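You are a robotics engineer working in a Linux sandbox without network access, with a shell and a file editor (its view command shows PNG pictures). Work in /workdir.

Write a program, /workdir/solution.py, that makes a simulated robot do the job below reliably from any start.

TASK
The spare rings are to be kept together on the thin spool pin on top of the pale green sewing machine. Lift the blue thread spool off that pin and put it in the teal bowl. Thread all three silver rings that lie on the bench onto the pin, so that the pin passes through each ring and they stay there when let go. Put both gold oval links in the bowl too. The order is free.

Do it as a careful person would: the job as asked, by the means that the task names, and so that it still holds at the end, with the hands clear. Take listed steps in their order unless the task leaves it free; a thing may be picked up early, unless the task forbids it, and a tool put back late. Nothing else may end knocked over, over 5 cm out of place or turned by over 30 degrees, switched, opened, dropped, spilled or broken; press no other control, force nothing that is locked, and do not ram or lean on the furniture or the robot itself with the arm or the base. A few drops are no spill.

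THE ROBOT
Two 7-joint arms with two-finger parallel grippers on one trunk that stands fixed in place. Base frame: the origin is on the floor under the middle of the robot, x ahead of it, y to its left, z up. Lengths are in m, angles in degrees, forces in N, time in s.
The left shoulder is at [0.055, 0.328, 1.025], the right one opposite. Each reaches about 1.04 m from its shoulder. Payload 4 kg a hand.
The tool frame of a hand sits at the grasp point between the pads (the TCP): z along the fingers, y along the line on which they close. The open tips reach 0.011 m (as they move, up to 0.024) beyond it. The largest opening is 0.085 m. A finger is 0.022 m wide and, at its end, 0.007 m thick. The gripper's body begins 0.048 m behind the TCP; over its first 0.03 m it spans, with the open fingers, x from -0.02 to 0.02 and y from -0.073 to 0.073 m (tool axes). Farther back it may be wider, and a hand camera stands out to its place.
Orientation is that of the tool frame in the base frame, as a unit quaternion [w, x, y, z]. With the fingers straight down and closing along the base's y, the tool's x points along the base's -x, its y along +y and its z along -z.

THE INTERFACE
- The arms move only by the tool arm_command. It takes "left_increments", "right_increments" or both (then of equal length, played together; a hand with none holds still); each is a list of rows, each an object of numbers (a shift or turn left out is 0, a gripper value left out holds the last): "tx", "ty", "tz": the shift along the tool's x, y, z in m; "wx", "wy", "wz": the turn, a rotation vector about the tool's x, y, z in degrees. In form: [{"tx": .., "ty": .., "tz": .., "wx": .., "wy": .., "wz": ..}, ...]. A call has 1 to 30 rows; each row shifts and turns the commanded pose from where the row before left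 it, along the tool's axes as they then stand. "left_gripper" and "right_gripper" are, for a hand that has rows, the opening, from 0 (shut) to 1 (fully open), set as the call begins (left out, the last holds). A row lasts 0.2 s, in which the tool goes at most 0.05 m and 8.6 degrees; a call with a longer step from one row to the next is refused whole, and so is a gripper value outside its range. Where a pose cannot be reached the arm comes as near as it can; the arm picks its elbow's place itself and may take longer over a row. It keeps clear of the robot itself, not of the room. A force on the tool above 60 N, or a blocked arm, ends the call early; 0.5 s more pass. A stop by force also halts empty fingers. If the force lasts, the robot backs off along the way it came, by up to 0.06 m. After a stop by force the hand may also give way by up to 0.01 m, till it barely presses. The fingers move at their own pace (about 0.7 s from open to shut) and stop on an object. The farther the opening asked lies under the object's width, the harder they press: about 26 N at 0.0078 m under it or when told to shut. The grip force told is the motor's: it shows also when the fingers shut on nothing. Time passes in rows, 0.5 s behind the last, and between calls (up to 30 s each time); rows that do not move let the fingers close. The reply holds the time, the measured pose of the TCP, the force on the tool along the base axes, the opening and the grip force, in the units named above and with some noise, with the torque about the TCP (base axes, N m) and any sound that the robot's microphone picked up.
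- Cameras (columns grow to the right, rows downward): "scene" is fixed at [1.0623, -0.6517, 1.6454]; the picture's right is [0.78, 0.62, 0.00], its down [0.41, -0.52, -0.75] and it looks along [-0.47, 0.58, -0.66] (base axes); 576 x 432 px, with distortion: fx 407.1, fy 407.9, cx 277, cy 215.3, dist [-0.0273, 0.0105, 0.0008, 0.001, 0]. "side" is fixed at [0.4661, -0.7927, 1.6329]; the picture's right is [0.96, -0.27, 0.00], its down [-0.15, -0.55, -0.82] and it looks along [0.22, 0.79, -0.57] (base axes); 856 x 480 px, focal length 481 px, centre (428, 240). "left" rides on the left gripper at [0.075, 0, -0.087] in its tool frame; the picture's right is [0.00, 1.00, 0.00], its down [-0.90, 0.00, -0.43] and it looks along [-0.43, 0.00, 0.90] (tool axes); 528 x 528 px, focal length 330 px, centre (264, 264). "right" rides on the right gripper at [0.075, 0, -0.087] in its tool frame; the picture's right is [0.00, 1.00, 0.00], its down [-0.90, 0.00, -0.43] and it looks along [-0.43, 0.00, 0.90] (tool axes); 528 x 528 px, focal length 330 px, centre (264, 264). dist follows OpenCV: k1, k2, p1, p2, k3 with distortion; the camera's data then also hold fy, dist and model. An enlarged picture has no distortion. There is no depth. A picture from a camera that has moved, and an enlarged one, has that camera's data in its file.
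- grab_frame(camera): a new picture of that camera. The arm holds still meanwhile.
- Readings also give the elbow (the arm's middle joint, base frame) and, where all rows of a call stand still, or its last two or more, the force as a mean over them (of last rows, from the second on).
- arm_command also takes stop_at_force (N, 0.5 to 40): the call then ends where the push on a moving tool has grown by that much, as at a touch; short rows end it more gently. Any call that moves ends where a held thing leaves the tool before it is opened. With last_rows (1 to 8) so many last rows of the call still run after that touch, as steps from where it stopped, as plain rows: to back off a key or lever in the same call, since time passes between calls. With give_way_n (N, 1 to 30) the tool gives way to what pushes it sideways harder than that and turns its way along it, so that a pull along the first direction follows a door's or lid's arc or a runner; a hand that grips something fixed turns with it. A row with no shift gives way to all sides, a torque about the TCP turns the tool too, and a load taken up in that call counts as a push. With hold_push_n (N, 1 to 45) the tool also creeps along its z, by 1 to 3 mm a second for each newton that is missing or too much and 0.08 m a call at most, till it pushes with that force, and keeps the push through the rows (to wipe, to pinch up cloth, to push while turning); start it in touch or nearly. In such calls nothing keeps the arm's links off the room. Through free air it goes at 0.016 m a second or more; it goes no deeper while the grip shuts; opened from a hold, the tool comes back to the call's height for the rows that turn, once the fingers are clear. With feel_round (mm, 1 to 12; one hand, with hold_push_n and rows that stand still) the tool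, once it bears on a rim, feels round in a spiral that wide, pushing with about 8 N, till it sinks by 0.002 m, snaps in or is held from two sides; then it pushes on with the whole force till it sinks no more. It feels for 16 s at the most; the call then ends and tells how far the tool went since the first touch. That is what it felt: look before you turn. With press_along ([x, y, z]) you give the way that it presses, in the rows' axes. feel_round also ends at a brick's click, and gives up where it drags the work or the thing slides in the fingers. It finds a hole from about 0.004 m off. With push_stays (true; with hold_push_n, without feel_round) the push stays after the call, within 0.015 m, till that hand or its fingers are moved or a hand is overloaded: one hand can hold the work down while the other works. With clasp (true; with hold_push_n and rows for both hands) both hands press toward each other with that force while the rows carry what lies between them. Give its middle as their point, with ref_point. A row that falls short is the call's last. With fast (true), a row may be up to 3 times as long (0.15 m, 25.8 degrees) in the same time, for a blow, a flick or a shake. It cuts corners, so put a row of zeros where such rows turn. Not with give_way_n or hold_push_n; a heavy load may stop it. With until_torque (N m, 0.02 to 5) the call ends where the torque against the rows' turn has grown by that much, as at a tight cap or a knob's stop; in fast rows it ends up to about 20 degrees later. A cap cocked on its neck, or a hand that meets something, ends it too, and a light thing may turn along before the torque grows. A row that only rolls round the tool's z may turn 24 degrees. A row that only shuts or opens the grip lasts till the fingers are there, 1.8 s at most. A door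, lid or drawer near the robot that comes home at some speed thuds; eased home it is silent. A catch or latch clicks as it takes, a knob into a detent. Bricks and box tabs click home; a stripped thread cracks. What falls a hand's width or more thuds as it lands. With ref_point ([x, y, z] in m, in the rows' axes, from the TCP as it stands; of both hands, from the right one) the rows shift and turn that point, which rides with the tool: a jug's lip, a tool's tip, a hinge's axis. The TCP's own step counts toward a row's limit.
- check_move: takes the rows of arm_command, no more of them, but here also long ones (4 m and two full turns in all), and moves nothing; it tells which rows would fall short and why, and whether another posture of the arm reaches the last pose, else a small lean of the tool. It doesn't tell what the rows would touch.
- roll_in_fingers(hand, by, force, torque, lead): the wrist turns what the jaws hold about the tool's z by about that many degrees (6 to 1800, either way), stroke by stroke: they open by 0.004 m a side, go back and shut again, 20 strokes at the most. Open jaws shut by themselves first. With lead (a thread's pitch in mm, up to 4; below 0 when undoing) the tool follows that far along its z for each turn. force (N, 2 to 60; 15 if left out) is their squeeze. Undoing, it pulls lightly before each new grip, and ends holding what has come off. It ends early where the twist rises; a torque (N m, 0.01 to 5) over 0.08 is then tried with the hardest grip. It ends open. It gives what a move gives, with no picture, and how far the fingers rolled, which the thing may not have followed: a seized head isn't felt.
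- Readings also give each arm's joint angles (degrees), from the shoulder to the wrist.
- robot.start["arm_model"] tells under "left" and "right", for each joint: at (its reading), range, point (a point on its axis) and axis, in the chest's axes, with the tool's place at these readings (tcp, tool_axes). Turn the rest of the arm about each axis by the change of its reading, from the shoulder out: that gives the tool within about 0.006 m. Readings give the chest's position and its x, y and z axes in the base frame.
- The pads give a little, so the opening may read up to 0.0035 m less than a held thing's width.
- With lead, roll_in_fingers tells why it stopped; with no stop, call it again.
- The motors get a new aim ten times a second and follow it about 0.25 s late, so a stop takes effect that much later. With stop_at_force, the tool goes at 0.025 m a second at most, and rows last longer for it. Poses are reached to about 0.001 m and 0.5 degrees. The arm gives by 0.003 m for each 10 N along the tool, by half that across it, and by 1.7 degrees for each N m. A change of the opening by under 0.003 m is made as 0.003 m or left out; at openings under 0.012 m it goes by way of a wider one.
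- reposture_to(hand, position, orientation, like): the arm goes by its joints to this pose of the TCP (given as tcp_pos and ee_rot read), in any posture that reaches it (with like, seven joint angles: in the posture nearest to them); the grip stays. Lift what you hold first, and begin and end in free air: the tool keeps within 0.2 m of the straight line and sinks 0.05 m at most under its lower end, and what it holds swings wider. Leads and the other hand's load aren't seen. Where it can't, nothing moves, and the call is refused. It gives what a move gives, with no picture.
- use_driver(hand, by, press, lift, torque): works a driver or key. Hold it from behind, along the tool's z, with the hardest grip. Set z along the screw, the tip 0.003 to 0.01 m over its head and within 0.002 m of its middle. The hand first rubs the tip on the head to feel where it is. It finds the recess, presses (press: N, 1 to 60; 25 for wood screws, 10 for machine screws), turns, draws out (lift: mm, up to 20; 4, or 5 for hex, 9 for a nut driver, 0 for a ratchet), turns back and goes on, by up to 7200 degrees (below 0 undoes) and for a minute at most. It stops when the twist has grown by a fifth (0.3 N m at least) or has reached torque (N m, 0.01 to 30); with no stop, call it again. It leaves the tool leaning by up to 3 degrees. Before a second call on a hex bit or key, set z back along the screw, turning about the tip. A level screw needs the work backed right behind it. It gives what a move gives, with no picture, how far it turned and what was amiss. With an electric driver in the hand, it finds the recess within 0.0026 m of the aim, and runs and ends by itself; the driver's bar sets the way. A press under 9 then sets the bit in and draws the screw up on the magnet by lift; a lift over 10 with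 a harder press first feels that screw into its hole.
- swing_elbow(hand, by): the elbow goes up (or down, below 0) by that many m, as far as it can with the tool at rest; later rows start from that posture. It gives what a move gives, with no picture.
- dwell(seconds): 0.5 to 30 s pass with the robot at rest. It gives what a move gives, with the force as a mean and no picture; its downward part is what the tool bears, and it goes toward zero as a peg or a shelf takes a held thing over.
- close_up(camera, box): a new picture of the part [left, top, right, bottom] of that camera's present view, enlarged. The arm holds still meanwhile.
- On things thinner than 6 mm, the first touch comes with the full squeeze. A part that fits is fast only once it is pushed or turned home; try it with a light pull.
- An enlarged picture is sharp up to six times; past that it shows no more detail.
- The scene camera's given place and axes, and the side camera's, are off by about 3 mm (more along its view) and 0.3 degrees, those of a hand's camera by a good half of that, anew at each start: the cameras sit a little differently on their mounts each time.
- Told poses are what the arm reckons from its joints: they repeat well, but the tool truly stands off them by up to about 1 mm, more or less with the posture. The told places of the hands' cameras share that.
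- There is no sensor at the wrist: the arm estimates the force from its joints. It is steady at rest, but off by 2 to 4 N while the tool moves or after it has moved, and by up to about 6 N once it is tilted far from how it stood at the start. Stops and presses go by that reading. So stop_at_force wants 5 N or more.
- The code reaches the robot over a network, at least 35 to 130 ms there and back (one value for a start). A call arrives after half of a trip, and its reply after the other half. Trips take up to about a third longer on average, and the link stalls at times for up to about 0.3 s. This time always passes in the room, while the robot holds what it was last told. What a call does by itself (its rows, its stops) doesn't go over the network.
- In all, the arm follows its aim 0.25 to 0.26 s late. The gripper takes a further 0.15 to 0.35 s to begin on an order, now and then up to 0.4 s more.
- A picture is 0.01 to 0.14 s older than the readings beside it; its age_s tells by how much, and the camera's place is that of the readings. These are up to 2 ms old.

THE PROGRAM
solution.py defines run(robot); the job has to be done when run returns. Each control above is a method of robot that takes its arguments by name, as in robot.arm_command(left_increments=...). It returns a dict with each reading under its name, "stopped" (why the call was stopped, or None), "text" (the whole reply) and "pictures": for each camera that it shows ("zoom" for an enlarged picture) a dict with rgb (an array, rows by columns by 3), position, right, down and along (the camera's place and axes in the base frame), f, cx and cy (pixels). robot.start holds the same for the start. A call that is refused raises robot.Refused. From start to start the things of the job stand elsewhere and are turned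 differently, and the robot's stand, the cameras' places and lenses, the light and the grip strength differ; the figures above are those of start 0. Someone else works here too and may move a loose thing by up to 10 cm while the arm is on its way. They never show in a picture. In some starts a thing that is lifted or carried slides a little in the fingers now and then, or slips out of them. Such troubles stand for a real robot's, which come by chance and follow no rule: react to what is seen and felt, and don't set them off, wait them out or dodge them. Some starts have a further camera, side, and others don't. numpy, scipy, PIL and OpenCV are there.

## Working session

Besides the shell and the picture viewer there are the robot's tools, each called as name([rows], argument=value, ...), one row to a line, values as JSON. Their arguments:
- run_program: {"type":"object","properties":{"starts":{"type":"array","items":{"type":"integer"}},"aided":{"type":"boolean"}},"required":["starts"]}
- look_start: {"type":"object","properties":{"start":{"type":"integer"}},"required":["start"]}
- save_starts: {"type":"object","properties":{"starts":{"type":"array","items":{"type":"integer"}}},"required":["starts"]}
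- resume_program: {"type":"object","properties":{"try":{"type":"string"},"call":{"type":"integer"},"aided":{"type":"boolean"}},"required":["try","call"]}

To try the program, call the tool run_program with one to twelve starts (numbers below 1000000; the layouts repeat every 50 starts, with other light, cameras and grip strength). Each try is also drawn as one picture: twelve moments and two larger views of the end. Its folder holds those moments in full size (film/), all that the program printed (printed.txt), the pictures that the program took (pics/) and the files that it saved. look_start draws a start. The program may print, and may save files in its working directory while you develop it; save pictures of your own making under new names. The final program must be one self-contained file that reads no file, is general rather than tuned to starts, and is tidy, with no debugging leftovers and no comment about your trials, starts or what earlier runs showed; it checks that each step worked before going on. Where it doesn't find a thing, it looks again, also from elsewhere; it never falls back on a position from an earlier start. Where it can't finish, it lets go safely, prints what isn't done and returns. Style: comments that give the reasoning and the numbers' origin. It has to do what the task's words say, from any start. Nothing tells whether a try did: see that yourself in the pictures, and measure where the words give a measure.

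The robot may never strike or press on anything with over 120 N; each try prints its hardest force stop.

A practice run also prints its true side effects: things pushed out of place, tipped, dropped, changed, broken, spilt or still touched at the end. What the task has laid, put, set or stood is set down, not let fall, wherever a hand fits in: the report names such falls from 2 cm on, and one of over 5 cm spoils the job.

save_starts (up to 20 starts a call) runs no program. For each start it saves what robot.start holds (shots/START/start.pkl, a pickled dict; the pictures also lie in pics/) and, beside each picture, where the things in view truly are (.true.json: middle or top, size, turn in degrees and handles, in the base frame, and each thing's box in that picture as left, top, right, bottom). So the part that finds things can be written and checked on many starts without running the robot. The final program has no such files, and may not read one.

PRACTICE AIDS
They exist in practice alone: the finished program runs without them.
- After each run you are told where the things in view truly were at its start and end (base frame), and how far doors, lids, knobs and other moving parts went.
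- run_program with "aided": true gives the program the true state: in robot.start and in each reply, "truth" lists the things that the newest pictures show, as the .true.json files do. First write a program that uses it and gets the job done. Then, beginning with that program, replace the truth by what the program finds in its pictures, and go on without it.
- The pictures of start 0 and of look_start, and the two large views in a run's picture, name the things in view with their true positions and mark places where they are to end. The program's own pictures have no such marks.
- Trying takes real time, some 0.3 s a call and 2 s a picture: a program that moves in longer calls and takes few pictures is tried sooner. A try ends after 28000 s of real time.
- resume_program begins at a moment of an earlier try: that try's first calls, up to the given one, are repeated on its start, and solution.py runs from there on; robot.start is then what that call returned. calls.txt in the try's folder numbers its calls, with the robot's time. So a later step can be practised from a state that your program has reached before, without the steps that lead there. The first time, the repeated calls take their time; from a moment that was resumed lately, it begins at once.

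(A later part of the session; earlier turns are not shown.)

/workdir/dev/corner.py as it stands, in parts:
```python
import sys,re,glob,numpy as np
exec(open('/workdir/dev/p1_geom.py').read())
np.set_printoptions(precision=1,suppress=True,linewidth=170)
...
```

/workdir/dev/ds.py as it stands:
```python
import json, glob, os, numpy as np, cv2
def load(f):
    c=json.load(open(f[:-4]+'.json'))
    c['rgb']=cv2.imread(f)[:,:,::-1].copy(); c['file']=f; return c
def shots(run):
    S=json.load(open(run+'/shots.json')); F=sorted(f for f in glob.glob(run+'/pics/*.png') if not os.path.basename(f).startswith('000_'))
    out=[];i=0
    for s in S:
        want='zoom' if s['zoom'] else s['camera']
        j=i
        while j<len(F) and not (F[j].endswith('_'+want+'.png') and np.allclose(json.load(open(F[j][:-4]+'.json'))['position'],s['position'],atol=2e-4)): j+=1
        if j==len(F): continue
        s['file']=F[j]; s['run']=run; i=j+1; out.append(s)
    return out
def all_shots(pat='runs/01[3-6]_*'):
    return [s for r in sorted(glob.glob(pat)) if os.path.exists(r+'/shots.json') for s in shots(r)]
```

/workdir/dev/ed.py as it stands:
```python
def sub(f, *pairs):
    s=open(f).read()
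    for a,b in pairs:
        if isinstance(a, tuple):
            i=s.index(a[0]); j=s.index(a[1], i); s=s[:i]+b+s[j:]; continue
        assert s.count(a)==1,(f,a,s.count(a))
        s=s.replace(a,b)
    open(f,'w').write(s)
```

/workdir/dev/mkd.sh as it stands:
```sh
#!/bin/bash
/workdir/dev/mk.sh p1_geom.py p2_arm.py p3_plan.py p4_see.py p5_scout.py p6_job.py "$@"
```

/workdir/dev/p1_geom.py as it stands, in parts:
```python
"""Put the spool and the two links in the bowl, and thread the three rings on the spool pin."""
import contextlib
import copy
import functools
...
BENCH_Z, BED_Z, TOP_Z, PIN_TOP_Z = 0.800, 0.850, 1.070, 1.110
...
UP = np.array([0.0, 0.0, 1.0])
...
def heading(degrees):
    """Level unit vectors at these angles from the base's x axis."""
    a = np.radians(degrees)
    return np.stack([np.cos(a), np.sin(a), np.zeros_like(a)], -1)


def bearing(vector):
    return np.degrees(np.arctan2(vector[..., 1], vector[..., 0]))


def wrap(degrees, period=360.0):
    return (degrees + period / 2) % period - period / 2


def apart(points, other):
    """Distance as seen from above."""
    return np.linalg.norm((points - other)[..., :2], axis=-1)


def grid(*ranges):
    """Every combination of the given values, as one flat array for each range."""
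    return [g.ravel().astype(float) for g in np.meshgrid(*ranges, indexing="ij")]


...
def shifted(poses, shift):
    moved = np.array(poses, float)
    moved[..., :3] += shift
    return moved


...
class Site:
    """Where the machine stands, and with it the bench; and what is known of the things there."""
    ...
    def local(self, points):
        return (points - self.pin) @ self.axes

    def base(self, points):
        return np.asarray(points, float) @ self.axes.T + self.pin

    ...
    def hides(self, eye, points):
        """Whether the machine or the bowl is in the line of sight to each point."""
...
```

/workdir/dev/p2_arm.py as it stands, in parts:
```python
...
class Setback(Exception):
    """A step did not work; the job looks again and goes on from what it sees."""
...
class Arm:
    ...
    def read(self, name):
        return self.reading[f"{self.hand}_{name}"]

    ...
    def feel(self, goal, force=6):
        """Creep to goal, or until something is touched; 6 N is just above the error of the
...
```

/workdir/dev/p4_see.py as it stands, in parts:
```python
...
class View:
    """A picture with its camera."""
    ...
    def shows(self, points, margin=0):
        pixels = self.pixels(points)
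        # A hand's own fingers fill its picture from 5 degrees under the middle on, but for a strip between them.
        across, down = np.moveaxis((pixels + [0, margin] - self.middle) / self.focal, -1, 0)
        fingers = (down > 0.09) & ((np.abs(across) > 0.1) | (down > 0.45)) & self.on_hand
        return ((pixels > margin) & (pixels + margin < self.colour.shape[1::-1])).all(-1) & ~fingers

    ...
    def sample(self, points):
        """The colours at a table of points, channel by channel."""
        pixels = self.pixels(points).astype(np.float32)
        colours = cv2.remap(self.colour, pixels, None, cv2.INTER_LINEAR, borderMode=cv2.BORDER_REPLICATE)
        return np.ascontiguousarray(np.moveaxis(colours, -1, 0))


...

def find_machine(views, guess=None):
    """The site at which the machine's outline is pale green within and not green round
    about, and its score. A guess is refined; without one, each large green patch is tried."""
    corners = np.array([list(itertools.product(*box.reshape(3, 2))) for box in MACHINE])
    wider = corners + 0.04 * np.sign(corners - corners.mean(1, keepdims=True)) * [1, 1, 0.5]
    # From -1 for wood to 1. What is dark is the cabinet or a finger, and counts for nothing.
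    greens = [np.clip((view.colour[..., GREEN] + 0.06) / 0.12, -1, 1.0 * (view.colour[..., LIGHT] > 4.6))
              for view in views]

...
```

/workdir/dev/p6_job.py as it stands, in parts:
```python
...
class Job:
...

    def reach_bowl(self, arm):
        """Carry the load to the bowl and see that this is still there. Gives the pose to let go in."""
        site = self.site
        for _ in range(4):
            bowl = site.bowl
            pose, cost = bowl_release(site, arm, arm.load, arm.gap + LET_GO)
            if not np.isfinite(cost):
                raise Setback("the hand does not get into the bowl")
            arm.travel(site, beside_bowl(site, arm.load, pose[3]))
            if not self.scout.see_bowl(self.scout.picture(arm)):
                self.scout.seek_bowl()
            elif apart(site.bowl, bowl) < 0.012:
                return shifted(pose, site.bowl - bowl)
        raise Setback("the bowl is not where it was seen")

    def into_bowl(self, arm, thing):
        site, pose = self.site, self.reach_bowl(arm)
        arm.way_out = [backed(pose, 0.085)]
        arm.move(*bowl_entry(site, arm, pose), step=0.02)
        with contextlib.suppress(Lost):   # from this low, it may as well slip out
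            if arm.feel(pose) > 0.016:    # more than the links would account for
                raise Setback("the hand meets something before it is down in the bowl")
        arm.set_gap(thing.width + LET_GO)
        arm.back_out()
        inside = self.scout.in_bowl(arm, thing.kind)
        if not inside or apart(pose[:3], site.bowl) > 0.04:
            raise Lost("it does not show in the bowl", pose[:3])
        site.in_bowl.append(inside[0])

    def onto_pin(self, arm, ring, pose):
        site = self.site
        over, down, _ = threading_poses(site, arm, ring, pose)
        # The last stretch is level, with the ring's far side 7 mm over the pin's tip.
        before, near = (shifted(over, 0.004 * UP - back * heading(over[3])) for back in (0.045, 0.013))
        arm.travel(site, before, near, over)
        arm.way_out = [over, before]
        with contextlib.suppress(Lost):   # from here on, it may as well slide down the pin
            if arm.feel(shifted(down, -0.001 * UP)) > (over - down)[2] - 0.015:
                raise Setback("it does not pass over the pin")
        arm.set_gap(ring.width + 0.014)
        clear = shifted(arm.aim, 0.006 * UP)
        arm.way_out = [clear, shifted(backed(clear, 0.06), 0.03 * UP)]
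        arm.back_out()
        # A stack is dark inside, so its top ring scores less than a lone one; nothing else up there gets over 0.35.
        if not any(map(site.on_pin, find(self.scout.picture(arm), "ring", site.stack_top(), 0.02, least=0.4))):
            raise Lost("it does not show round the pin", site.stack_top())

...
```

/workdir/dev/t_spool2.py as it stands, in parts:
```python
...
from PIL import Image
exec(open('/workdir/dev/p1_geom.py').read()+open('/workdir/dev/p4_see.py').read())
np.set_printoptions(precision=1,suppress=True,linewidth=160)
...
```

View /tmp/m.png

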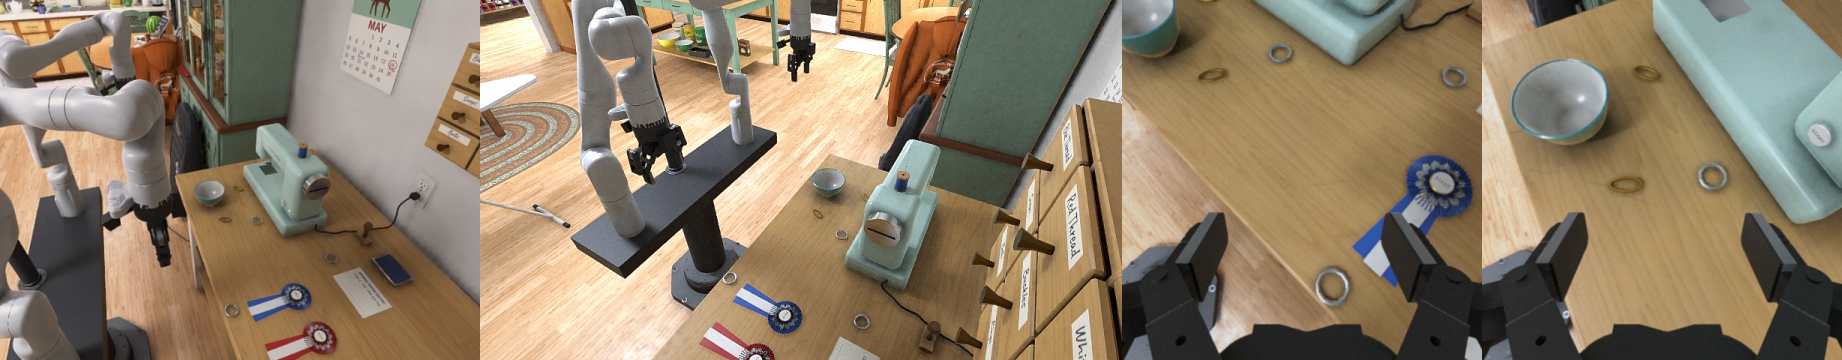

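save_starts(starts=[7000,7001,7002,7003,7004,7005,7006,7007,7008,7009,7010,7011,7012,7013,7014,7015,7016,7017,7018,7019])

```text
shots/7000: start.pkl, pics/000_scene.true.json, pics/000_right.true.json, pics/000_left.true.json, pics/000_side.true.json
shots/7001: start.pkl, pics/000_scene.true.json, pics/000_right.true.json, pics/000_left.true.json, pics/000_side.true.json
shots/7002: start.pkl, pics/000_scene.true.json, pics/000_right.true.json, pics/000_left.true.json, pics/000_side.true.json
shots/7003: start.pkl, pics/000_scene.true.json, pics/000_right.true.json, pics/000_left.true.json, pics/000_side.true.json
shots/7004: start.pkl, pics/000_scene.true.json, pics/000_right.true.json, pics/000_left.true.json, pics/000_side.true.json
shots/7005: start.pkl, pics/000_scene.true.json, pics/000_right.true.json, pics/000_left.true.json, pics/000_side.true.json
shots/7006: start.pkl, pics/000_scene.true.json, pics/000_right.true.json, pics/000_left.true.json, pics/000_side.true.json
shots/7007: start.pkl, pics/000_scene.true.json, pics/000_right.true.json, pics/000_left.true.json, pics/000_side.true.json
shots/7008: start.pkl, pics/000_scene.true.json, pics/000_right.true.json, pics/000_left.true.json, pics/000_side.true.json
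shots/7009: start.pkl, pics/000_scene.true.json, pics/000_right.true.json, pics/000_left.true.json, pics/000_side.true.json
shots/7010: start.pkl, pics/000_scene.true.json, pics/000_right.true.json, pics/000_left.true.json, pics/000_side.true.json
shots/7011: start.pkl, pics/000_scene.true.json, pics/000_right.true.json, pics/000_left.true.json, pics/000_side.true.json
shots/7012: start.pkl, pics/000_scene.true.json, pics/000_right.true.json, pics/000_left.true.json, pics/000_side.true.json
shots/7013: start.pkl, pics/000_scene.true.json, pics/000_right.true.json, pics/000_left.true.json, pics/000_side.true.json
shots/7014: start.pkl, pics/000_scene.true.json, pics/000_right.true.json, pics/000_left.true.json, pics/000_side.true.json
shots/7015: start.pkl, pics/000_scene.true.json, pics/000_right.true.json, pics/000_left.true.json, pics/000_side.true.json
shots/7016: start.pkl, pics/000_scene.true.json, pics/000_right.true.json, pics/000_left.true.json, pics/000_side.true.json
shots/7017: start.pkl, pics/000_scene.true.json, pics/000_right.true.json, pics/000_left.true.json, pics/000_side.true.json
shots/7018: start.pkl, pics/000_scene.true.json, pics/000_right.true.json, pics/000_left.true.json, pics/000_side.true.json
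shots/7019: start.pkl, pics/000_scene.true.json, pics/000_right.true.json, pics/000_left.true.json, pics/000_side.true.json
```

save_starts(starts=[7020,7021,7022,7023,7024,7025,7026,7027,7028,7029,7030,7031,7032,7033,7034,7035,7036,7037,7038,7039])

```text
shots/7020: start.pkl, pics/000_scene.true.json, pics/000_right.true.json, pics/000_left.true.json, pics/000_side.true.json
shots/7021: start.pkl, pics/000_scene.true.json, pics/000_right.true.json, pics/000_left.true.json, pics/000_side.true.json
shots/7022: start.pkl, pics/000_scene.true.json, pics/000_right.true.json, pics/000_left.true.json, pics/000_side.true.json
shots/7023: start.pkl, pics/000_scene.true.json, pics/000_right.true.json, pics/000_left.true.json, pics/000_side.true.json
shots/7024: start.pkl, pics/000_scene.true.json, pics/000_right.true.json, pics/000_left.true.json, pics/000_side.true.json
shots/7025: start.pkl, pics/000_scene.true.json, pics/000_right.true.json, pics/000_left.true.json, pics/000_side.true.json
shots/7026: start.pkl, pics/000_scene.true.json, pics/000_right.true.json, pics/000_left.true.json, pics/000_side.true.json
shots/7027: start.pkl, pics/000_scene.true.json, pics/000_right.true.json, pics/000_left.true.json, pics/000_side.true.json
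shots/7028: start.pkl, pics/000_scene.true.json, pics/000_right.true.json, pics/000_left.true.json, pics/000_side.true.json
shots/7029: start.pkl, pics/000_scene.true.json, pics/000_right.true.json, pics/000_left.true.json, pics/000_side.true.json
shots/7030: start.pkl, pics/000_scene.true.json, pics/000_right.true.json, pics/000_left.true.json, pics/000_side.true.json
shots/7031: start.pkl, pics/000_scene.true.json, pics/000_right.true.json, pics/000_left.true.json, pics/000_side.true.json
shots/7032: start.pkl, pics/000_scene.true.json, pics/000_right.true.json, pics/000_left.true.json, pics/000_side.true.json
shots/7033: start.pkl, pics/000_scene.true.json, pics/000_right.true.json, pics/000_left.true.json, pics/000_side.true.json
shots/7034: start.pkl, pics/000_scene.true.json, pics/000_right.true.json, pics/000_left.true.json, pics/000_side.true.json
shots/7035: start.pkl, pics/000_scene.true.json, pics/000_right.true.json, pics/000_left.true.json, pics/000_side.true.json
shots/7036: start.pkl, pics/000_scene.true.json, pics/000_right.true.json, pics/000_left.true.json, pics/000_side.true.json
shots/7037: start.pkl, pics/000_scene.true.json, pics/000_right.true.json, pics/000_left.true.json, pics/000_side.true.json
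shots/7038: start.pkl, pics/000_scene.true.json, pics/000_right.true.json, pics/000_left.true.json, pics/000_side.true.json
shots/7039: start.pkl, pics/000_scene.true.json, pics/000_right.true.json, pics/000_left.true.json, pics/000_side.true.json
```

save_starts(starts=[7040,7041,7042,7043,7044,7045,7046,7047,7048,7049,8022,8023,8028,8044,9022,9023,9028,9044,8005,8031])

```text
shots/7040: start.pkl, pics/000_scene.true.json, pics/000_right.true.json, pics/000_left.true.json, pics/000_side.true.json
shots/7041: start.pkl, pics/000_scene.true.json, pics/000_right.true.json, pics/000_left.true.json, pics/000_side.true.json
shots/7042: start.pkl, pics/000_scene.true.json, pics/000_right.true.json, pics/000_left.true.json, pics/000_side.true.json
shots/7043: start.pkl, pics/000_scene.true.json, pics/000_right.true.json, pics/000_left.true.json, pics/000_side.true.json
shots/7044: start.pkl, pics/000_scene.true.json, pics/000_right.true.json, pics/000_left.true.json, pics/000_side.true.json
shots/7045: start.pkl, pics/000_scene.true.json, pics/000_right.true.json, pics/000_left.true.json, pics/000_side.true.json
shots/7046: start.pkl, pics/000_scene.true.json, pics/000_right.true.json, pics/000_left.true.json, pics/000_side.true.json
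shots/7047: start.pkl, pics/000_scene.true.json, pics/000_right.true.json, pics/000_left.true.json, pics/000_side.true.json
shots/7048: start.pkl, pics/000_scene.true.json, pics/000_right.true.json, pics/000_left.true.json, pics/000_side.true.json
shots/7049: start.pkl, pics/000_scene.true.json, pics/000_right.true.json, pics/000_left.true.json, pics/000_side.true.json
shots/8022: start.pkl, pics/000_scene.true.json, pics/000_right.true.json, pics/000_left.true.json, pics/000_side.true.json
shots/8023: start.pkl, pics/000_scene.true.json, pics/000_right.true.json, pics/000_left.true.json, pics/000_side.true.json
shots/8028: start.pkl, pics/000_scene.true.json, pics/000_right.true.json, pics/000_left.true.json, pics/000_side.true.json
shots/8044: start.pkl, pics/000_scene.true.json, pics/000_right.true.json, pics/000_left.true.json, pics/000_side.true.json
shots/9022: start.pkl, pics/000_scene.true.json, pics/000_right.true.json, pics/000_left.true.json, pics/000_side.true.json
shots/9023: start.pkl, pics/000_scene.true.json, pics/000_right.true.json, pics/000_left.true.json, pics/000_side.true.json
shots/9028: start.pkl, pics/000_scene.true.json, pics/000_right.true.json, pics/000_left.true.json, pics/000_side.true.json
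shots/9044: start.pkl, pics/000_scene.true.json, pics/000_right.true.json, pics/000_left.true.json, pics/000_side.true.json
shots/8005: start.pkl, pics/000_scene.true.json, pics/000_right.true.json, pics/000_left.true.json, pics/000_side.true.json
shots/8031: start.pkl, pics/000_scene.true.json, pics/000_right.true.json, pics/000_left.true.json, pics/000_side.true.json
```

```bash
cd /workdir; cat > dev/t_mach2.py <<'E'
import numpy as np; np.set_printoptions(suppress=True,linewidth=170)
import sys,time,pickle; sys.path.insert(0,'dev')
from ds import *
for p in ('p1_geom','p4_see'): exec(open(f'dev/{p}.py').read())
def err(site,pin):
    T=Site(pin['top'],pin['yaw']+90); return np.array([*(T.local(site.pin)[:2]*1000),wrap(site.yaw-T.yaw)])
E=[]; gain=float(sys.argv[2]) if len(sys.argv)>2 else 1
for d in sorted(glob.glob('shots/[789]???'))[int(sys.argv[1])::2]:
    st=pickle.load(open(d+'/start.pkl','rb'))
    T=json.load(open(d+'/pics/000_scene.true.json'))['things']; pin=[t for t in T if t['name']=='spool pin'][0]
    for names in (('scene',),('scene','side')):
        V=[View(dict(st['pictures'][n],rgb=st['pictures'][n]['rgb']*gain)) for n in names if n in st['pictures']]
        site,sc=find_machine(V); e=err(site,pin) if site else np.full(3,999.)
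        v=V[0]; S=Site(pin['top'],pin['yaw']+90); c=v.sample(S.base(np.array([[[-0.06,-0.04,0.95],[-0.06,-0.04,1.0],[-0.07,0.1,0.85],[-0.15,-0.15,0.8]]])))
        E.append([len(names),*e,sc,c[0,0,:2].mean(),c[0,0,3],c[2,0,:2].mean(),c[2,0,3]])
        if np.abs(e[:2]).max()>20 or abs(e[2])>3 or sc<0.6: print(d,names,e.round(1),round(sc,2),np.round(E[-1][5:],2),flush=True)
E=np.array(E)
for k in (1,2):
    X=E[E[:,0]==k,1:]; print(k,len(X),'min',X.min(0).round(2),'max',X.max(0).round(2))
E
(timeout 560 python3 dev/t_mach2.py 0 > /tmp/n0.txt &  timeout 560 python3 dev/t_mach2.py 1 > /tmp/n1.txt; wait); cat /tmp/n0.txt /tmp/n1.txt
```

```text
shots/7002 ('scene',) [ 2.6 -1.  -0. ] 0.58 [ 5.25  4.81  0.13 -0.21]
shots/7006 ('scene',) [ 6.2  5.7 -0.6] 0.51 [ 5.14  4.82  0.08 -0.24]
shots/7012 ('scene',) [-0.6  2.   0.1] 0.58 [ 5.29  4.97  0.09 -0.22]
shots/7018 ('scene',) [-1.1 16.7  0.5] 0.56 [ 4.95  4.59  0.11 -0.14]
shots/7028 ('scene',) [ 3.6 -4.2 -0.3] 0.57 [ 5.24  4.93  0.1  -0.23]
shots/7038 ('scene',) [-11.6  -6.6  -2.7] 0.54 [ 5.04  4.7   0.09 -0.22]
shots/7044 ('scene',) [ 1.4 10.4 -2.1] 0.58 [ 5.24  4.78  0.07 -0.26]
shots/8005 ('scene',) [8.9 6.5 0. ] 0.51 [4.7  4.62 0.08 0.01]
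shots/8023 ('scene',) [-11.4   3.6  -3.1] 0.59 [ 5.25  4.93  0.12 -0.2 ]
shots/9022 ('scene',) [-7.9  8.1 -1.5] 0.59 [ 5.29  4.84  0.04 -0.27]
shots/9028 ('scene', 'side') [ 1.3  5.3 -0.3] 0.59 [ 5.1   5.    0.1  -0.21]
1 30 min [-12.09  -9.77  -3.12   0.51   4.7    4.59  -0.09  -0.27] max [ 9.69 16.71  1.68  0.84  5.47  5.36  0.17  0.01]
2 30 min [-9.53 -9.77 -2.85  0.59  4.7   4.59 -0.09 -0.27] max [ 5.97 10.21  1.79  0.78  5.47  5.36  0.17  0.01]
shots/7005 ('scene',) [2.2 1.5 0.3] 0.52 [ 5.18  4.28  0.08 -0.19]
shots/7007 ('scene',) [-1.   5.8 -0.9] 0.58 [ 5.45  5.11  0.09 -0.22]
shots/7023 ('scene',) [-8.2  4.  -4.2] 0.63 [ 5.39  5.06  0.08 -0.24]
shots/7029 ('scene',) [-1065.7 -1289.6  -146.1] 0.32 [ 5.23  4.8  -0.04 -0.38]
shots/7033 ('scene',) [-7.   4.3 -3.5] 0.72 [ 5.25  4.87  0.09 -0.25]
shots/7035 ('scene',) [999. 999. 999.] 0 [ 5.28  4.98  0.14 -0.19]
shots/7043 ('scene',) [ 1.6 14.  -0.5] 0.46 [ 5.14  4.82  0.03 -0.3 ]
shots/7043 ('scene', 'side') [1.1 4.7 0.1] 0.52 [ 5.14  4.82  0.03 -0.3 ]
shots/7045 ('scene',) [4.1 3.8 0.2] 0.53 [ 4.8   4.86  0.04 -0.21]
shots/8022 ('scene',) [-12.7  21.8  -1.2] 0.67 [ 5.28  4.94  0.12 -0.2 ]
shots/8028 ('scene',) [ 1.7  5.1 -0.1] 0.45 [ 5.01  4.78  0.1  -0.21]
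shots/8028 ('scene', 'side') [ 1.3 12.5 -1.2] 0.51 [ 5.01  4.78  0.1  -0.21]
shots/9044 ('scene',) [-0.8  3.6 -0.7] 0.55 [ 5.01  4.87  0.12 -0.19]
1 30 min [-1065.74 -1289.56  -146.11     0.       4.74     4.28    -0.04    -0.38] max [999.   999.   999.     0.85   5.52   5.11   0.14  -0.18]
2 30 min [-4.67 -8.69 -1.38  0.51  4.74  4.28 -0.04 -0.38] max [ 4.74 16.57  1.01  0.79  5.52  5.11  0.14 -0.18]
```

```bash
cd /workdir; python3 - <<'E'
import cv2,numpy as np,glob
rows=[]
for s in (7029,7035,7043,8028):
    I=[cv2.imread(f'shots/{s}/pics/000_{n}.png') for n in ('scene','side','left','right')]
    rows.append(np.hstack([cv2.resize(i,(w,270),interpolation=cv2.INTER_AREA) for i,w in zip(I,(360,480,270,270))]))
cv2.imwrite('/tmp/m.png',np.vstack(rows))
E
```

```text
(no output)
```

View /tmp/m.png

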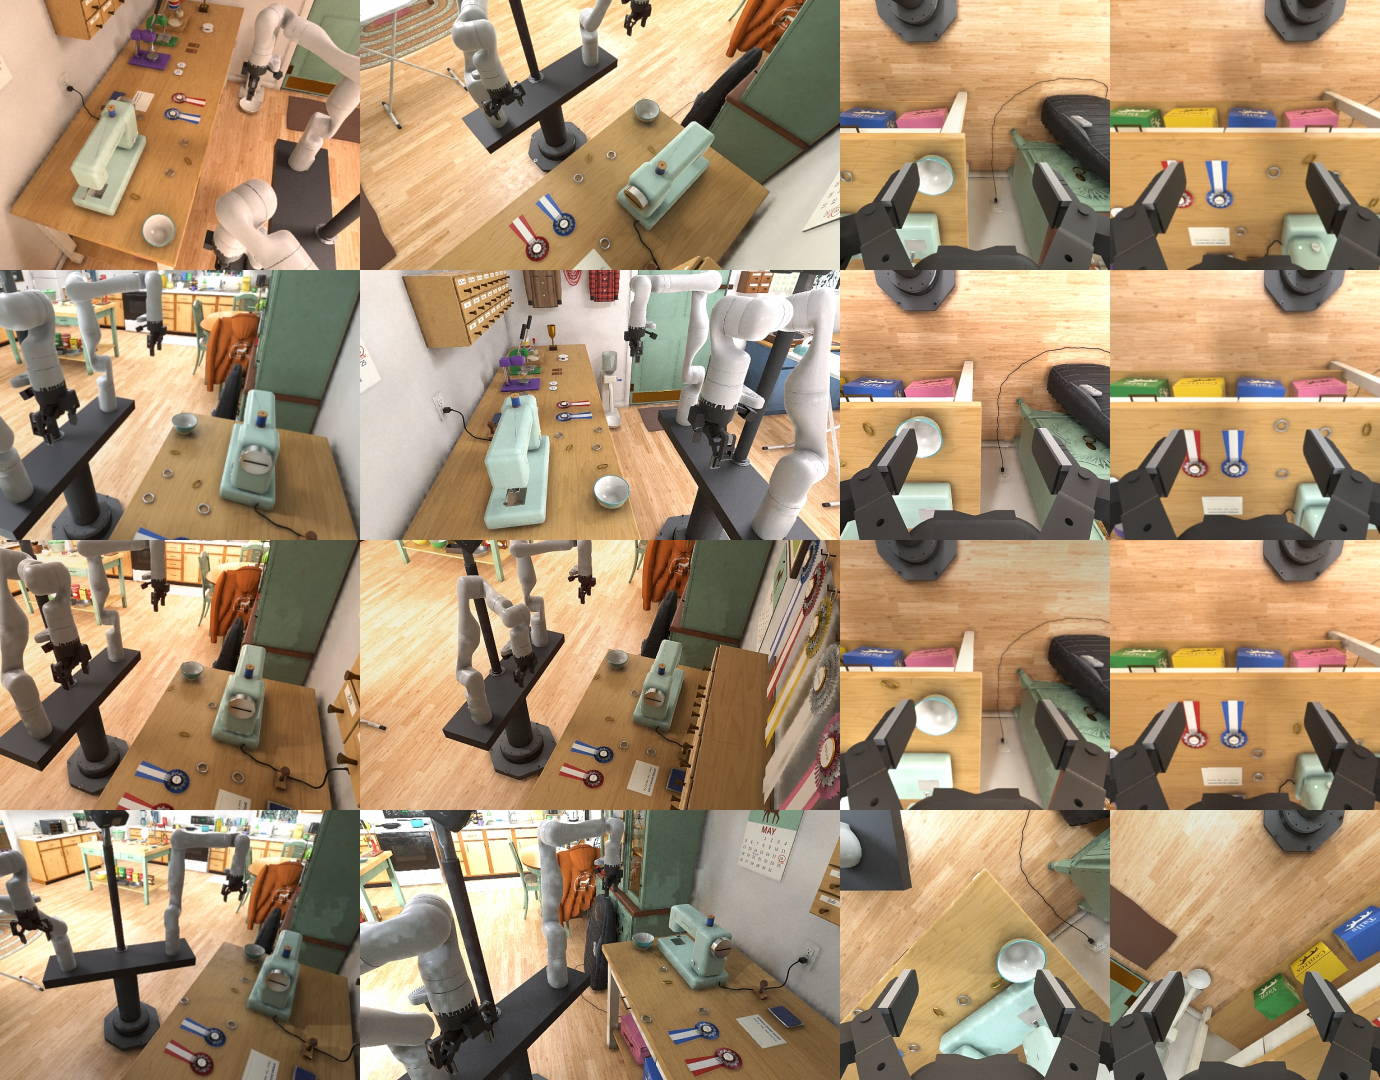

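```bash
cd /workdir; cat > dev/t_cast.py <<'E'
import numpy as np; np.set_printoptions(suppress=True,linewidth=170,precision=3)
import sys,time,pickle; sys.path.insert(0,'dev')
from ds import *
for p in ('p1_geom','p4_see'): exec(open(f'dev/{p}.py').read())
R={n:[] for n in ('scene','side','left','right')}
for d in sorted(glob.glob('shots/*')):
    st=pickle.load(open(d+'/start.pkl','rb'))
    T=json.load(open(d+'/pics/000_scene.true.json'))['things']; pin=[t for t in T if t['name']=='spool pin'][0]
    S=Site(pin['top'],pin['yaw']+90)
    u,v,z=grid(np.arange(-0.36,-0.12,0.01),np.arange(-0.7,0.4,0.01),0.8); P=S.base(np.column_stack([u,v,z]))
    for n,p in st['pictures'].items():
        V=View(p); Q=P[V.shows(P)&~S.hides(V.origin,P)]
        c=V.sample(Q[None])[:,0] if len(Q) else np.zeros((3,0)); c=c[:,c[1]<-0.3]
        if c.shape[1]<100: continue
        C=V.colour[::4,::4].reshape(-1,3); W=C[(C[:,1]<-0.3)&(C[:,0]>4.3)&(C[:,0]<5.3)]
        f=V.colour[430:500,20:80].reshape(-1,3) 
        R[n].append([int(d[6:]),*np.median(c,1),*np.median(W,0),len(W)/len(C),*np.median(f,0)])
for n,X in R.items():
    X=np.array(X); print(n,len(X)); 
    for q in (0,5,50,95,100): print('  ',q,np.percentile(X[:,1:],q,axis=0))
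    print('   resid green',np.percentile(X[:,3]-X[:,6],[0,5,50,95,100]),'blue',np.percentile(X[:,2]-X[:,5],[0,5,50,95,100]))
    if n in('left','right'):
        print('   corr finger',np.corrcoef(X[:,2],X[:,9])[0,1],np.corrcoef(X[:,3],X[:,10])[0,1], 'ext',X[X[:,3].argsort()[[0,1,-2,-1]],0],X[X[:,2].argsort()[[0,1,-2,-1]],0],X[X[:,1].argsort()[[0,1,-2,-1]],0])
E
python3 dev/t_cast.py
```

```text
scene 120
   0 [ 4.689 -0.713 -0.358  4.646 -0.677 -0.361  0.233  3.686 -0.679 -0.345]
   5 [ 4.763 -0.629 -0.28   4.746 -0.613 -0.287  0.277  3.971 -0.615 -0.28 ]
   50 [ 4.894 -0.534 -0.219  4.853 -0.523 -0.232  0.367  4.947 -0.274 -0.163]
   95 [ 5.031 -0.446 -0.172  4.963 -0.45  -0.186  0.502  5.358 -0.012 -0.004]
   100 [ 5.104 -0.407 -0.13   5.034 -0.413 -0.14   0.556  5.445  0.09   0.027]
   resid green [-0.008  0.002  0.011  0.024  0.029] blue [-0.113 -0.041 -0.008  0.025  0.038]
side 120
   0 [ 4.61  -0.717 -0.332  4.629 -0.702 -0.349  0.202  3.928 -0.6   -0.323]
   5 [ 4.744 -0.641 -0.283  4.726 -0.604 -0.291  0.236  4.46  -0.504 -0.252]
   50 [ 4.871 -0.551 -0.226  4.856 -0.531 -0.236  0.319  5.194 -0.175 -0.087]
   95 [ 5.014 -0.46  -0.174  5.024 -0.434 -0.187  0.497  5.431 -0.004  0.016]
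   100 [ 5.187 -0.431 -0.141  5.063 -0.384 -0.148  0.607  5.536  0.042  0.189]
   resid green [-0.006 -0.001  0.009  0.023  0.03 ] blue [-0.12  -0.083 -0.018  0.006  0.04 ]
left 120
   0 [ 4.771 -0.669 -0.3    4.837 -0.61  -0.323  0.289  3.854 -0.21  -0.147]
   5 [ 4.852 -0.627 -0.265  4.895 -0.571 -0.286  0.354  3.993 -0.176 -0.11 ]
   50 [ 4.987 -0.559 -0.215  5.008 -0.489 -0.236  0.438  4.227 -0.076 -0.052]
   95 [ 5.134 -0.487 -0.162  5.119 -0.423 -0.184  0.543  4.471 -0.004  0.01 ]
   100 [ 5.295 -0.45  -0.131  5.239 -0.403 -0.157  0.613  4.577  0.018  0.044]
   resid green [0.004 0.007 0.02  0.032 0.09 ] blue [-0.108 -0.097 -0.07  -0.038  0.015]
   corr finger 0.8191267689942068 0.837732692647156 ext [  19.   36. 7001. 7037.] [  33. 7024. 8023.   22.] [7034.   42.   72. 9023.]
right 116
   0 [ 4.719 -0.695 -0.321  4.798 -0.609 -0.331  0.184  3.879 -0.188 -0.13 ]
   5 [ 4.798 -0.636 -0.272  4.866 -0.584 -0.28   0.439  4.012 -0.155 -0.092]
   50 [ 4.97  -0.576 -0.235  5.011 -0.516 -0.242  0.611  4.269 -0.073 -0.041]
   95 [ 5.156 -0.504 -0.184  5.148 -0.427 -0.19   0.675  4.453 -0.     0.01 ]
   100 [ 5.338 -0.424 -0.124  5.212 -0.399 -0.152  0.686  4.649  0.052  0.051]
   resid green [-0.003  0.001  0.006  0.011  0.053] blue [-0.136 -0.124 -0.057 -0.02   0.014]
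   corr finger 0.8615922666854734 0.8872376097955521 ext [  26.   73.    9. 7011.] [73. 26.  7.  9.] [8022. 4022. 8005. 7011.]
```

```bash
cd /workdir; python3 - <<'E'
import sys; sys.path.insert(0,'dev')
from ed import sub
s=open('dev/p4_see.py').read()
i=s.index("def find_machine(")
s=s[:i]+'''def greenness(view):
    """For each pixel, from -1 for wood to 1 for the machine. The yellowest quarter of a picture is
    wood, which tells the camera's cast. What is dark is the cabinet or a finger, and counts for nothing."""
    light, blue, green = np.moveaxis(view.colour, -1, 0)
    wood = np.median(green[blue <= np.percentile(blue, 25)])
    return np.clip((green - wood - 0.16) / 0.12, -1, 1.0 * (light > np.clip(np.median(light) - 0.4, 4.3, 4.6)))


def likely_sites(views):
    """A few rough sites within reach, with the machine's front to the robot, at
    which the views show green in the middle of its parts and wood round its bed."""
    distance, azimuth, turn = grid(np.arange(0.5, 1.3, 0.03), np.arange(-110, 111, 2), np.arange(-75, 76, 15))
    pins, yaws = distance[:, None] * heading(azimuth), azimuth + turn
    inside = [box.reshape(3, 2).mean(1) + [0, share * np.ptp(box[2:4]), 0]
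              for box in MACHINE for share in (-0.35, 0, 0.35)]
    around = [(u, v, BENCH_Z) for u in (-0.14, 0, 0.14) for v in (-0.15, 0, 0.2, 0.35) if u or not 0 <= v < 0.3]
    scores = np.zeros(len(pins))
    for view in views:
        green = cv2.blur(greenness(view), (5, 5))
        for sign, probes in ((1, inside), (-1, around)):
            for u, v, z in probes:
                pixels = view.pixels(pins + u * heading(yaws) + v * heading(yaws + 90) + z * UP)
                scores += sign * ndimage.map_coordinates(green, pixels.T[::-1], order=0) / len(probes)
    for _ in range(5):
        best = np.argmax(scores)
        yield Site(pins[best], yaws[best])
        scores[(apart(pins, pins[best]) < 0.1) & (np.abs(yaws - yaws[best]) < 25)] = -np.inf


def find_machine(views, guess=None):
    """The site at which the machine's outline is pale green within and not green
    round about, and its score. A guess is refined; without one, it is sought."""
    corners = np.array([list(itertools.product(*box.reshape(3, 2))) for box in MACHINE])
    wider = corners + 0.04 * np.sign(corners - corners.mean(1, keepdims=True)) * [1, 1, 0.5]
    greens, middle = [greenness(view) for view in views], MACHINE[0, 2:4].mean()

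    def site_at(place):   # place holds the bed's middle and the yaw, which hardly affect each other
        return Site(place[:2] - middle * heading(place[2] + 90)[:2], place[2])

    def score(site):
        sums, areas = np.zeros(2), np.full(2, 1000.0)   # a mere sliver is to score low
        for view, green in zip(views, greens):
            zones = np.zeros(green.shape, np.uint8)
            for zone, boxes in enumerate((wider, corners), 1):
                for box in view.pixels(site.base(boxes)):
                    cv2.fillConvexPoly(zones, cv2.convexHull((16 * box).astype(np.int32)), zone, shift=4)
            for zone in (0, 1):
                values = green[zones == zone + 1]
                sums[zone], areas[zone] = sums[zone] + values.sum(), areas[zone] + len(values)
        return np.diff(sums / areas)[0] / 2

    def refined(site):
        place = np.array([*site.base([0, middle, 0])[:2], site.yaw])
        for size in (1, 0.3):
            simplex = place + size * np.vstack([np.zeros(3), np.diag([0.02, 0.02, 6])])
            place = optimize.minimize(lambda place: -score(site_at(place)), place, method="Nelder-Mead", options={
                "initial_simplex": simplex, "maxfev": 80}).x
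        return site_at(place)

    site = max(map(refined, [guess] if guess else likely_sites(views)), key=score)
    return site, score(site)
'''
open('dev/p4_see.py','w').write(s)
E
sed -i "s#glob.glob('shots/\[789\]???')#glob.glob('shots/*')#; s/sc<0.6:/sc<0.57:/" dev/t_mach2.py
time (timeout 560 python3 dev/t_mach2.py 0 > /tmp/n0.txt &  timeout 560 python3 dev/t_mach2.py 1 > /tmp/n1.txt; wait); cat /tmp/n0.txt /tmp/n1.txt
```

```text
shots/0 ('scene', 'side') [  2.5 203.4 178.8] 0.65 [ 4.65  4.75 -0.02 -0.22]
shots/11 ('scene',) [-6.2 14.   0.5] 0.56 [ 4.97  4.91  0.15 -0.08]
shots/11 ('scene', 'side') [-7.1 11.8 -1.7] 0.56 [ 4.97  4.91  0.15 -0.08]
shots/29 ('scene',) [ 3.8 20.3  1. ] 0.59 [ 5.26  4.91  0.14 -0.18]
shots/33 ('scene',) [-6.6  2.6 -3.1] 0.71 [ 5.3   4.96  0.08 -0.25]
shots/7023 ('scene',) [-10.8   2.3  -4.6] 0.61 [ 5.39  5.06  0.08 -0.24]
shots/7033 ('scene',) [-6.7  3.7 -3.3] 0.72 [ 5.25  4.87  0.09 -0.25]
shots/8022 ('scene',) [-12.5  21.2  -0.7] 0.66 [ 5.28  4.94  0.12 -0.2 ]
shots/8028 ('scene',) [2.4 2.2 0. ] 0.49 [ 5.01  4.78  0.1  -0.21]
shots/8028 ('scene', 'side') [ 1.4 10.5 -1. ] 0.53 [ 5.01  4.78  0.1  -0.21]
1 60 min [-12.45 -12.81  -4.62   0.49   4.63   4.28  -0.23  -0.38] max [ 7.35 21.16  1.5   0.86  5.52  5.11  0.15 -0.08]
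2 60 min [-8.57 -8.79 -1.77  0.53  4.63  4.28 -0.23 -0.38] max [  4.05 203.35 178.8    0.79   5.52   5.11   0.15  -0.08]
shots/2 ('scene',) [-2.6  3.3  0.6] 0.51 [ 4.47  4.69 -0.04 -0.21]
shots/2 ('scene', 'side') [-1.1  3.7 -1.5] 0.54 [ 4.47  4.69 -0.04 -0.21]
shots/22 ('scene',) [-10.3   1.7  -2.8] 0.55 [ 5.31  4.87  0.15 -0.19]
shots/4022 ('scene',) [ 6.3  8.5 -3.2] 0.66 [ 5.17  4.78  0.06 -0.27]
shots/7038 ('scene',) [-11.1  -6.9  -2.3] 0.54 [ 5.04  4.7   0.09 -0.22]
shots/8023 ('scene',) [-11.1   3.7  -3.1] 0.58 [ 5.25  4.93  0.12 -0.2 ]
shots/9044 ('scene',) [-0.7  3.6 -0. ] 0.55 [ 5.01  4.87  0.12 -0.19]
1 60 min [-14.77  -9.82  -3.25   0.51   4.47   4.55  -0.09  -0.27] max [10.34 18.35  1.89  0.84  5.47  5.36  0.18  0.01]
2 60 min [-9.98 -9.93 -1.6   0.54  4.47  4.55 -0.09 -0.27] max [6.67 9.22 1.7  0.82 5.47 5.36 0.18 0.01]
real	1m42.814s
user	3m19.840s
sys	0m0.789s
```

```bash
cd /workdir; python3 - <<'E'
import sys; sys.path.insert(0,'dev')
from ed import sub
sub('dev/p4_see.py',("""    def score(site):
        sums""","""    def score(site):
        if abs(wrap(site.yaw - bearing(site.pin))) > 80:   # from afar it looks much the same when turned round
            return -1
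        sums"""))
E
sed -i "s/sc<0.57:/sc<0.52:/;s/>3 or/>4 or/" dev/t_mach2.py
(timeout 280 python3 dev/t_mach2.py 0 > /tmp/n0.txt &  timeout 280 python3 dev/t_mach2.py 1 > /tmp/n1.txt; wait); cat /tmp/n0.txt /tmp/n1.txt; echo dim;  (timeout 280 python3 dev/t_mach2.py 0 0.7 > /tmp/n0.txt &  timeout 280 python3 dev/t_mach2.py 1 0.7 > /tmp/n1.txt; wait); cat /tmp/n0.txt /tmp/n1.txt
```

```text
shots/29 ('scene',) [ 3.8 20.3  1. ] 0.59 [ 5.26  4.91  0.14 -0.18]
shots/7023 ('scene',) [-10.8   2.3  -4.6] 0.61 [ 5.39  5.06  0.08 -0.24]
shots/8022 ('scene',) [-12.5  21.2  -0.7] 0.66 [ 5.28  4.94  0.12 -0.2 ]
shots/8028 ('scene',) [2.4 2.2 0. ] 0.49 [ 5.01  4.78  0.1  -0.21]
1 60 min [-12.45 -12.81  -4.62   0.49   4.63   4.28  -0.23  -0.38] max [ 7.35 21.16  1.5   0.86  5.52  5.11  0.15 -0.08]
2 60 min [-8.57 -8.79 -1.77  0.53  4.63  4.28 -0.23 -0.38] max [ 4.05 16.66  1.35  0.79  5.52  5.11  0.15 -0.08]
shots/2 ('scene',) [-2.6  3.3  0.6] 0.51 [ 4.47  4.69 -0.04 -0.21]
1 60 min [-14.77  -9.82  -3.25   0.51   4.47   4.55  -0.09  -0.27] max [10.34 18.35  1.89  0.84  5.47  5.36  0.18  0.01]
2 60 min [-9.98 -9.93 -1.6   0.54  4.47  4.55 -0.09 -0.27] max [6.67 9.22 1.7  0.82 5.47 5.36 0.18 0.01]
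dim
shots/7023 ('scene',) [-10.8   2.3  -4.6] 0.61 [ 5.06  4.73  0.08 -0.23]
shots/7043 ('scene',) [ 1.7  7.6 -0.2] 0.51 [ 4.81  4.5   0.03 -0.29]
shots/7045 ('scene',) [ 3.9  4.3 -0.1] 0.51 [ 4.48  4.54  0.04 -0.21]
shots/8022 ('scene',) [-12.5  20.5  -0.9] 0.67 [ 4.94  4.61  0.11 -0.2 ]
shots/8028 ('scene',) [2.5 1.2 0. ] 0.44 [ 4.68  4.46  0.1  -0.21]
shots/8028 ('scene', 'side') [ 1.1 10.7 -1. ] 0.49 [ 4.68  4.46  0.1  -0.21]
1 60 min [-12.45 -12.92  -4.62   0.44   4.31   3.98  -0.22  -0.37] max [ 7.92 20.51  1.52  0.86  5.18  4.78  0.15 -0.08]
2 60 min [-8.44 -9.35 -1.84  0.49  4.31  3.98 -0.22 -0.37] max [ 3.98 14.8   1.16  0.79  5.18  4.78  0.15 -0.08]
shots/2 ('scene',) [-2.9  3.6  0.4] 0.44 [ 4.17  4.37 -0.04 -0.21]
shots/2 ('scene', 'side') [-2.7  4.8 -0.5] 0.51 [ 4.17  4.37 -0.04 -0.21]
shots/7006 ('scene',) [ 5.5  4.7 -0.2] 0.51 [ 4.81  4.5   0.08 -0.23]
1 60 min [-13.74 -10.6   -3.44   0.44   4.17   4.24  -0.09  -0.27] max [ 9.52 18.31  1.87  0.84  5.13  5.02  0.18  0.01]
2 60 min [-10.6  -10.03  -1.87   0.51   4.17   4.24  -0.09  -0.27] max [5.88 9.37 1.43 0.79 5.13 5.02 0.18 0.01]
```

```bash
cd /workdir; cat > dev/t_mach3.py <<'E'
import numpy as np; np.set_printoptions(suppress=True,linewidth=170)
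import sys,time,pickle; sys.path.insert(0,'dev')
from ds import *
for p in ('p1_geom','p4_see'): exec(open(f'dev/{p}.py').read())
def err(site,pin):
    T=Site(pin['top'],pin['yaw']+90); return np.array([*(T.local(site.pin)[:2]*1000),wrap(site.yaw-T.yaw)])
for run in sorted(glob.glob('runs/02[279]_*')):
    s=int(run.split('start')[1])%50
    pin=[t for t in json.load(open(f'shots/{s}/pics/000_scene.true.json'))['things'] if t['name']=='spool pin'][0]
    F=[View(load(run+'/pics/000_scene.png'))]
    t0=time.time(); site,sc=find_machine(F); t1=time.time()-t0
    V=[View(load(f),True) for f in sorted(glob.glob(run+'/pics/*.png')) if '/000_' not in f][:3]
    s2,sc2=find_machine(V,site); s3,sc3=find_machine(F+V)
    print(run[5:],err(site,pin).round(0),'%.2f %.1fs'%(sc,t1),err(s2,pin).round(1),'%.2f'%sc2,err(s3,pin).round(0),'%.2f'%sc3)
E
python3 dev/t_mach3.py
```

```text
022_start12 [-4.  2.  0.] 0.59 0.5s [ 3.9 -3.9  0. ] 0.82 [ 4. -4.  0.] 0.80
022_start22 [-10.   2.  -3.] 0.55 0.5s [-5.1 -0.2 -2. ] 0.85 [-7.  1. -2.] 0.84
022_start23 [1. 6. 0.] 0.60 0.5s [-0.3 -0.7 -0.7] 0.85 [ 1. -1. -0.] 0.83
022_start28 [ 4. 18. -1.] 0.58 0.5s [1.8 4.1 0.1] 0.84 [2. 4. 0.] 0.82
022_start4 [-3.  3.  0.] 0.66 0.5s [ 8.3  1.5 -0.1] 0.77 [ 8.  1. -0.] 0.76
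022_start9 [-3.  5.  1.] 0.62 0.5s [5.5 1.3 0.4] 0.76 [5. 0. 0.] 0.74
027_start15 [-1.  1.  0.] 0.66 0.5s [ 5.1 -1.5 -0.1] 0.76 [ 5. -1. -0.] 0.75
027_start16 [-7. -1. -0.] 0.62 0.5s [ 4.7 -3.  -0.3] 0.79 [ 4. -3. -0.] 0.77
027_start17 [ 4. -0.  1.] 0.80 0.5s [ 4.7 -1.1 -0.3] 0.72 [ 5. -1. -0.] 0.74
027_start18 [5. 8. 0.] 0.64 0.5s [ 3.6 -2.9 -0.8] 0.71 [ 4. -2. -0.] 0.71
027_start19 [-2. -4.  1.] 0.86 0.6s [ 6.3 -3.3 -0. ] 0.76 [ 5. -4. -0.] 0.77
027_start20 [-5.  1. -0.] 0.84 0.6s [ 6.9 -1.7 -0.4] 0.79 [ 6. -1. -1.] 0.79
027_start21 [-7. -4.  0.] 0.85 0.6s [5.  2.8 0.4] 0.79 [4. 2. 0.] 0.79
027_start24 [-3. -6.  0.] 0.82 0.5s [ 6.5 -0.1  0.3] 0.73 [6. 0. 0.] 0.74
027_start25 [-1.  2.  0.] 0.83 0.5s [ 8.3  0.3 -0. ] 0.78 [ 8.  0. -0.] 0.78
027_start26 [ 3. -5.  0.] 0.80 0.5s [ 7.7  0.6 -0.3] 0.78 [ 7.  0. -0.] 0.78
027_start27 [-2.  2.  1.] 0.58 0.5s [-1.9 -0.3 -0.6] 0.68 [-2. -1. -0.] 0.67
027_start4 [-3.  3.  0.] 0.66 0.5s [ 9.  1. -0.] 0.77 [ 7.  1. -0.] 0.76
029_start108 [3. 4. 0.] 0.65 0.7s [ 7.1 -1.6 -0.2] 0.77 [ 6. -2.  0.] 0.75
029_start111 [2. 6. 1.] 0.62 0.5s [ 4.3  0.4 -0.3] 0.80 [ 4.  1. -0.] 0.78
029_start114 [ 5. 11.  0.] 0.65 0.5s [ 5.7 -1.6  0.2] 0.79 [ 6. -2.  0.] 0.78
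029_start123 [-5. -3. -3.] 0.55 0.5s [ 1.6 -2.6 -0.2] 0.85 [ 2. -2. -0.] 0.83
029_start128 [ 1.  1. -1.] 0.62 0.5s [ 1.9 -5.6 -0.3] 0.84 [ 2. -6. -0.] 0.83
029_start144 [-16.  -1.  -3.] 0.55 0.5s [5.4 2.3 0.2] 0.76 [5. 3. 0.] 0.74
```

```bash
cd /workdir; python3 - <<'E'
import sys; sys.path.insert(0,'dev')
from ed import sub
sub('dev/p6_job.py',
("""        with contextlib.suppress(Lost):   # from this low, it may as well slip out
            if arm.feel(pose) > 0.016:    # more than the links would account for
                raise Setback("the hand meets something before it is down in the bowl")
""","""        if self.lower(arm, thing, pose) > 0.016:   # more than the links would account for
            raise Setback("the hand meets something before it is down in the bowl")
"""),
("""        with contextlib.suppress(Lost):   # from here on, it may as well slide down the pin
            if arm.feel(shifted(down, -0.001 * UP)) > (over - down)[2] - 0.015:
                raise Setback("it does not pass over the pin")
""","""        if self.lower(arm, ring, shifted(down, -0.001 * UP)) > (over - down)[2] - 0.015:
            raise Setback("it does not pass over the pin")
"""),
("""    def reach_bowl(self, arm):
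""","""    def lower(self, arm, thing, pose):
        \"\"\"Let the thing down the last bit by feel. Gives how far short of pose the hand was stopped.\"\"\"
        try:
            return arm.feel(pose)
        except Lost as loss:   # from this low it comes to no harm; the camera will show where it went
            print(f"{thing.kind}: {loss} just over its place")
            return 0

    def reach_bowl(self, arm):
"""))
sub('dev/p1_geom.py',("import contextlib\n",""))
E
dev/mkd.sh x_log.py && echo ok
```

```text
ok
```

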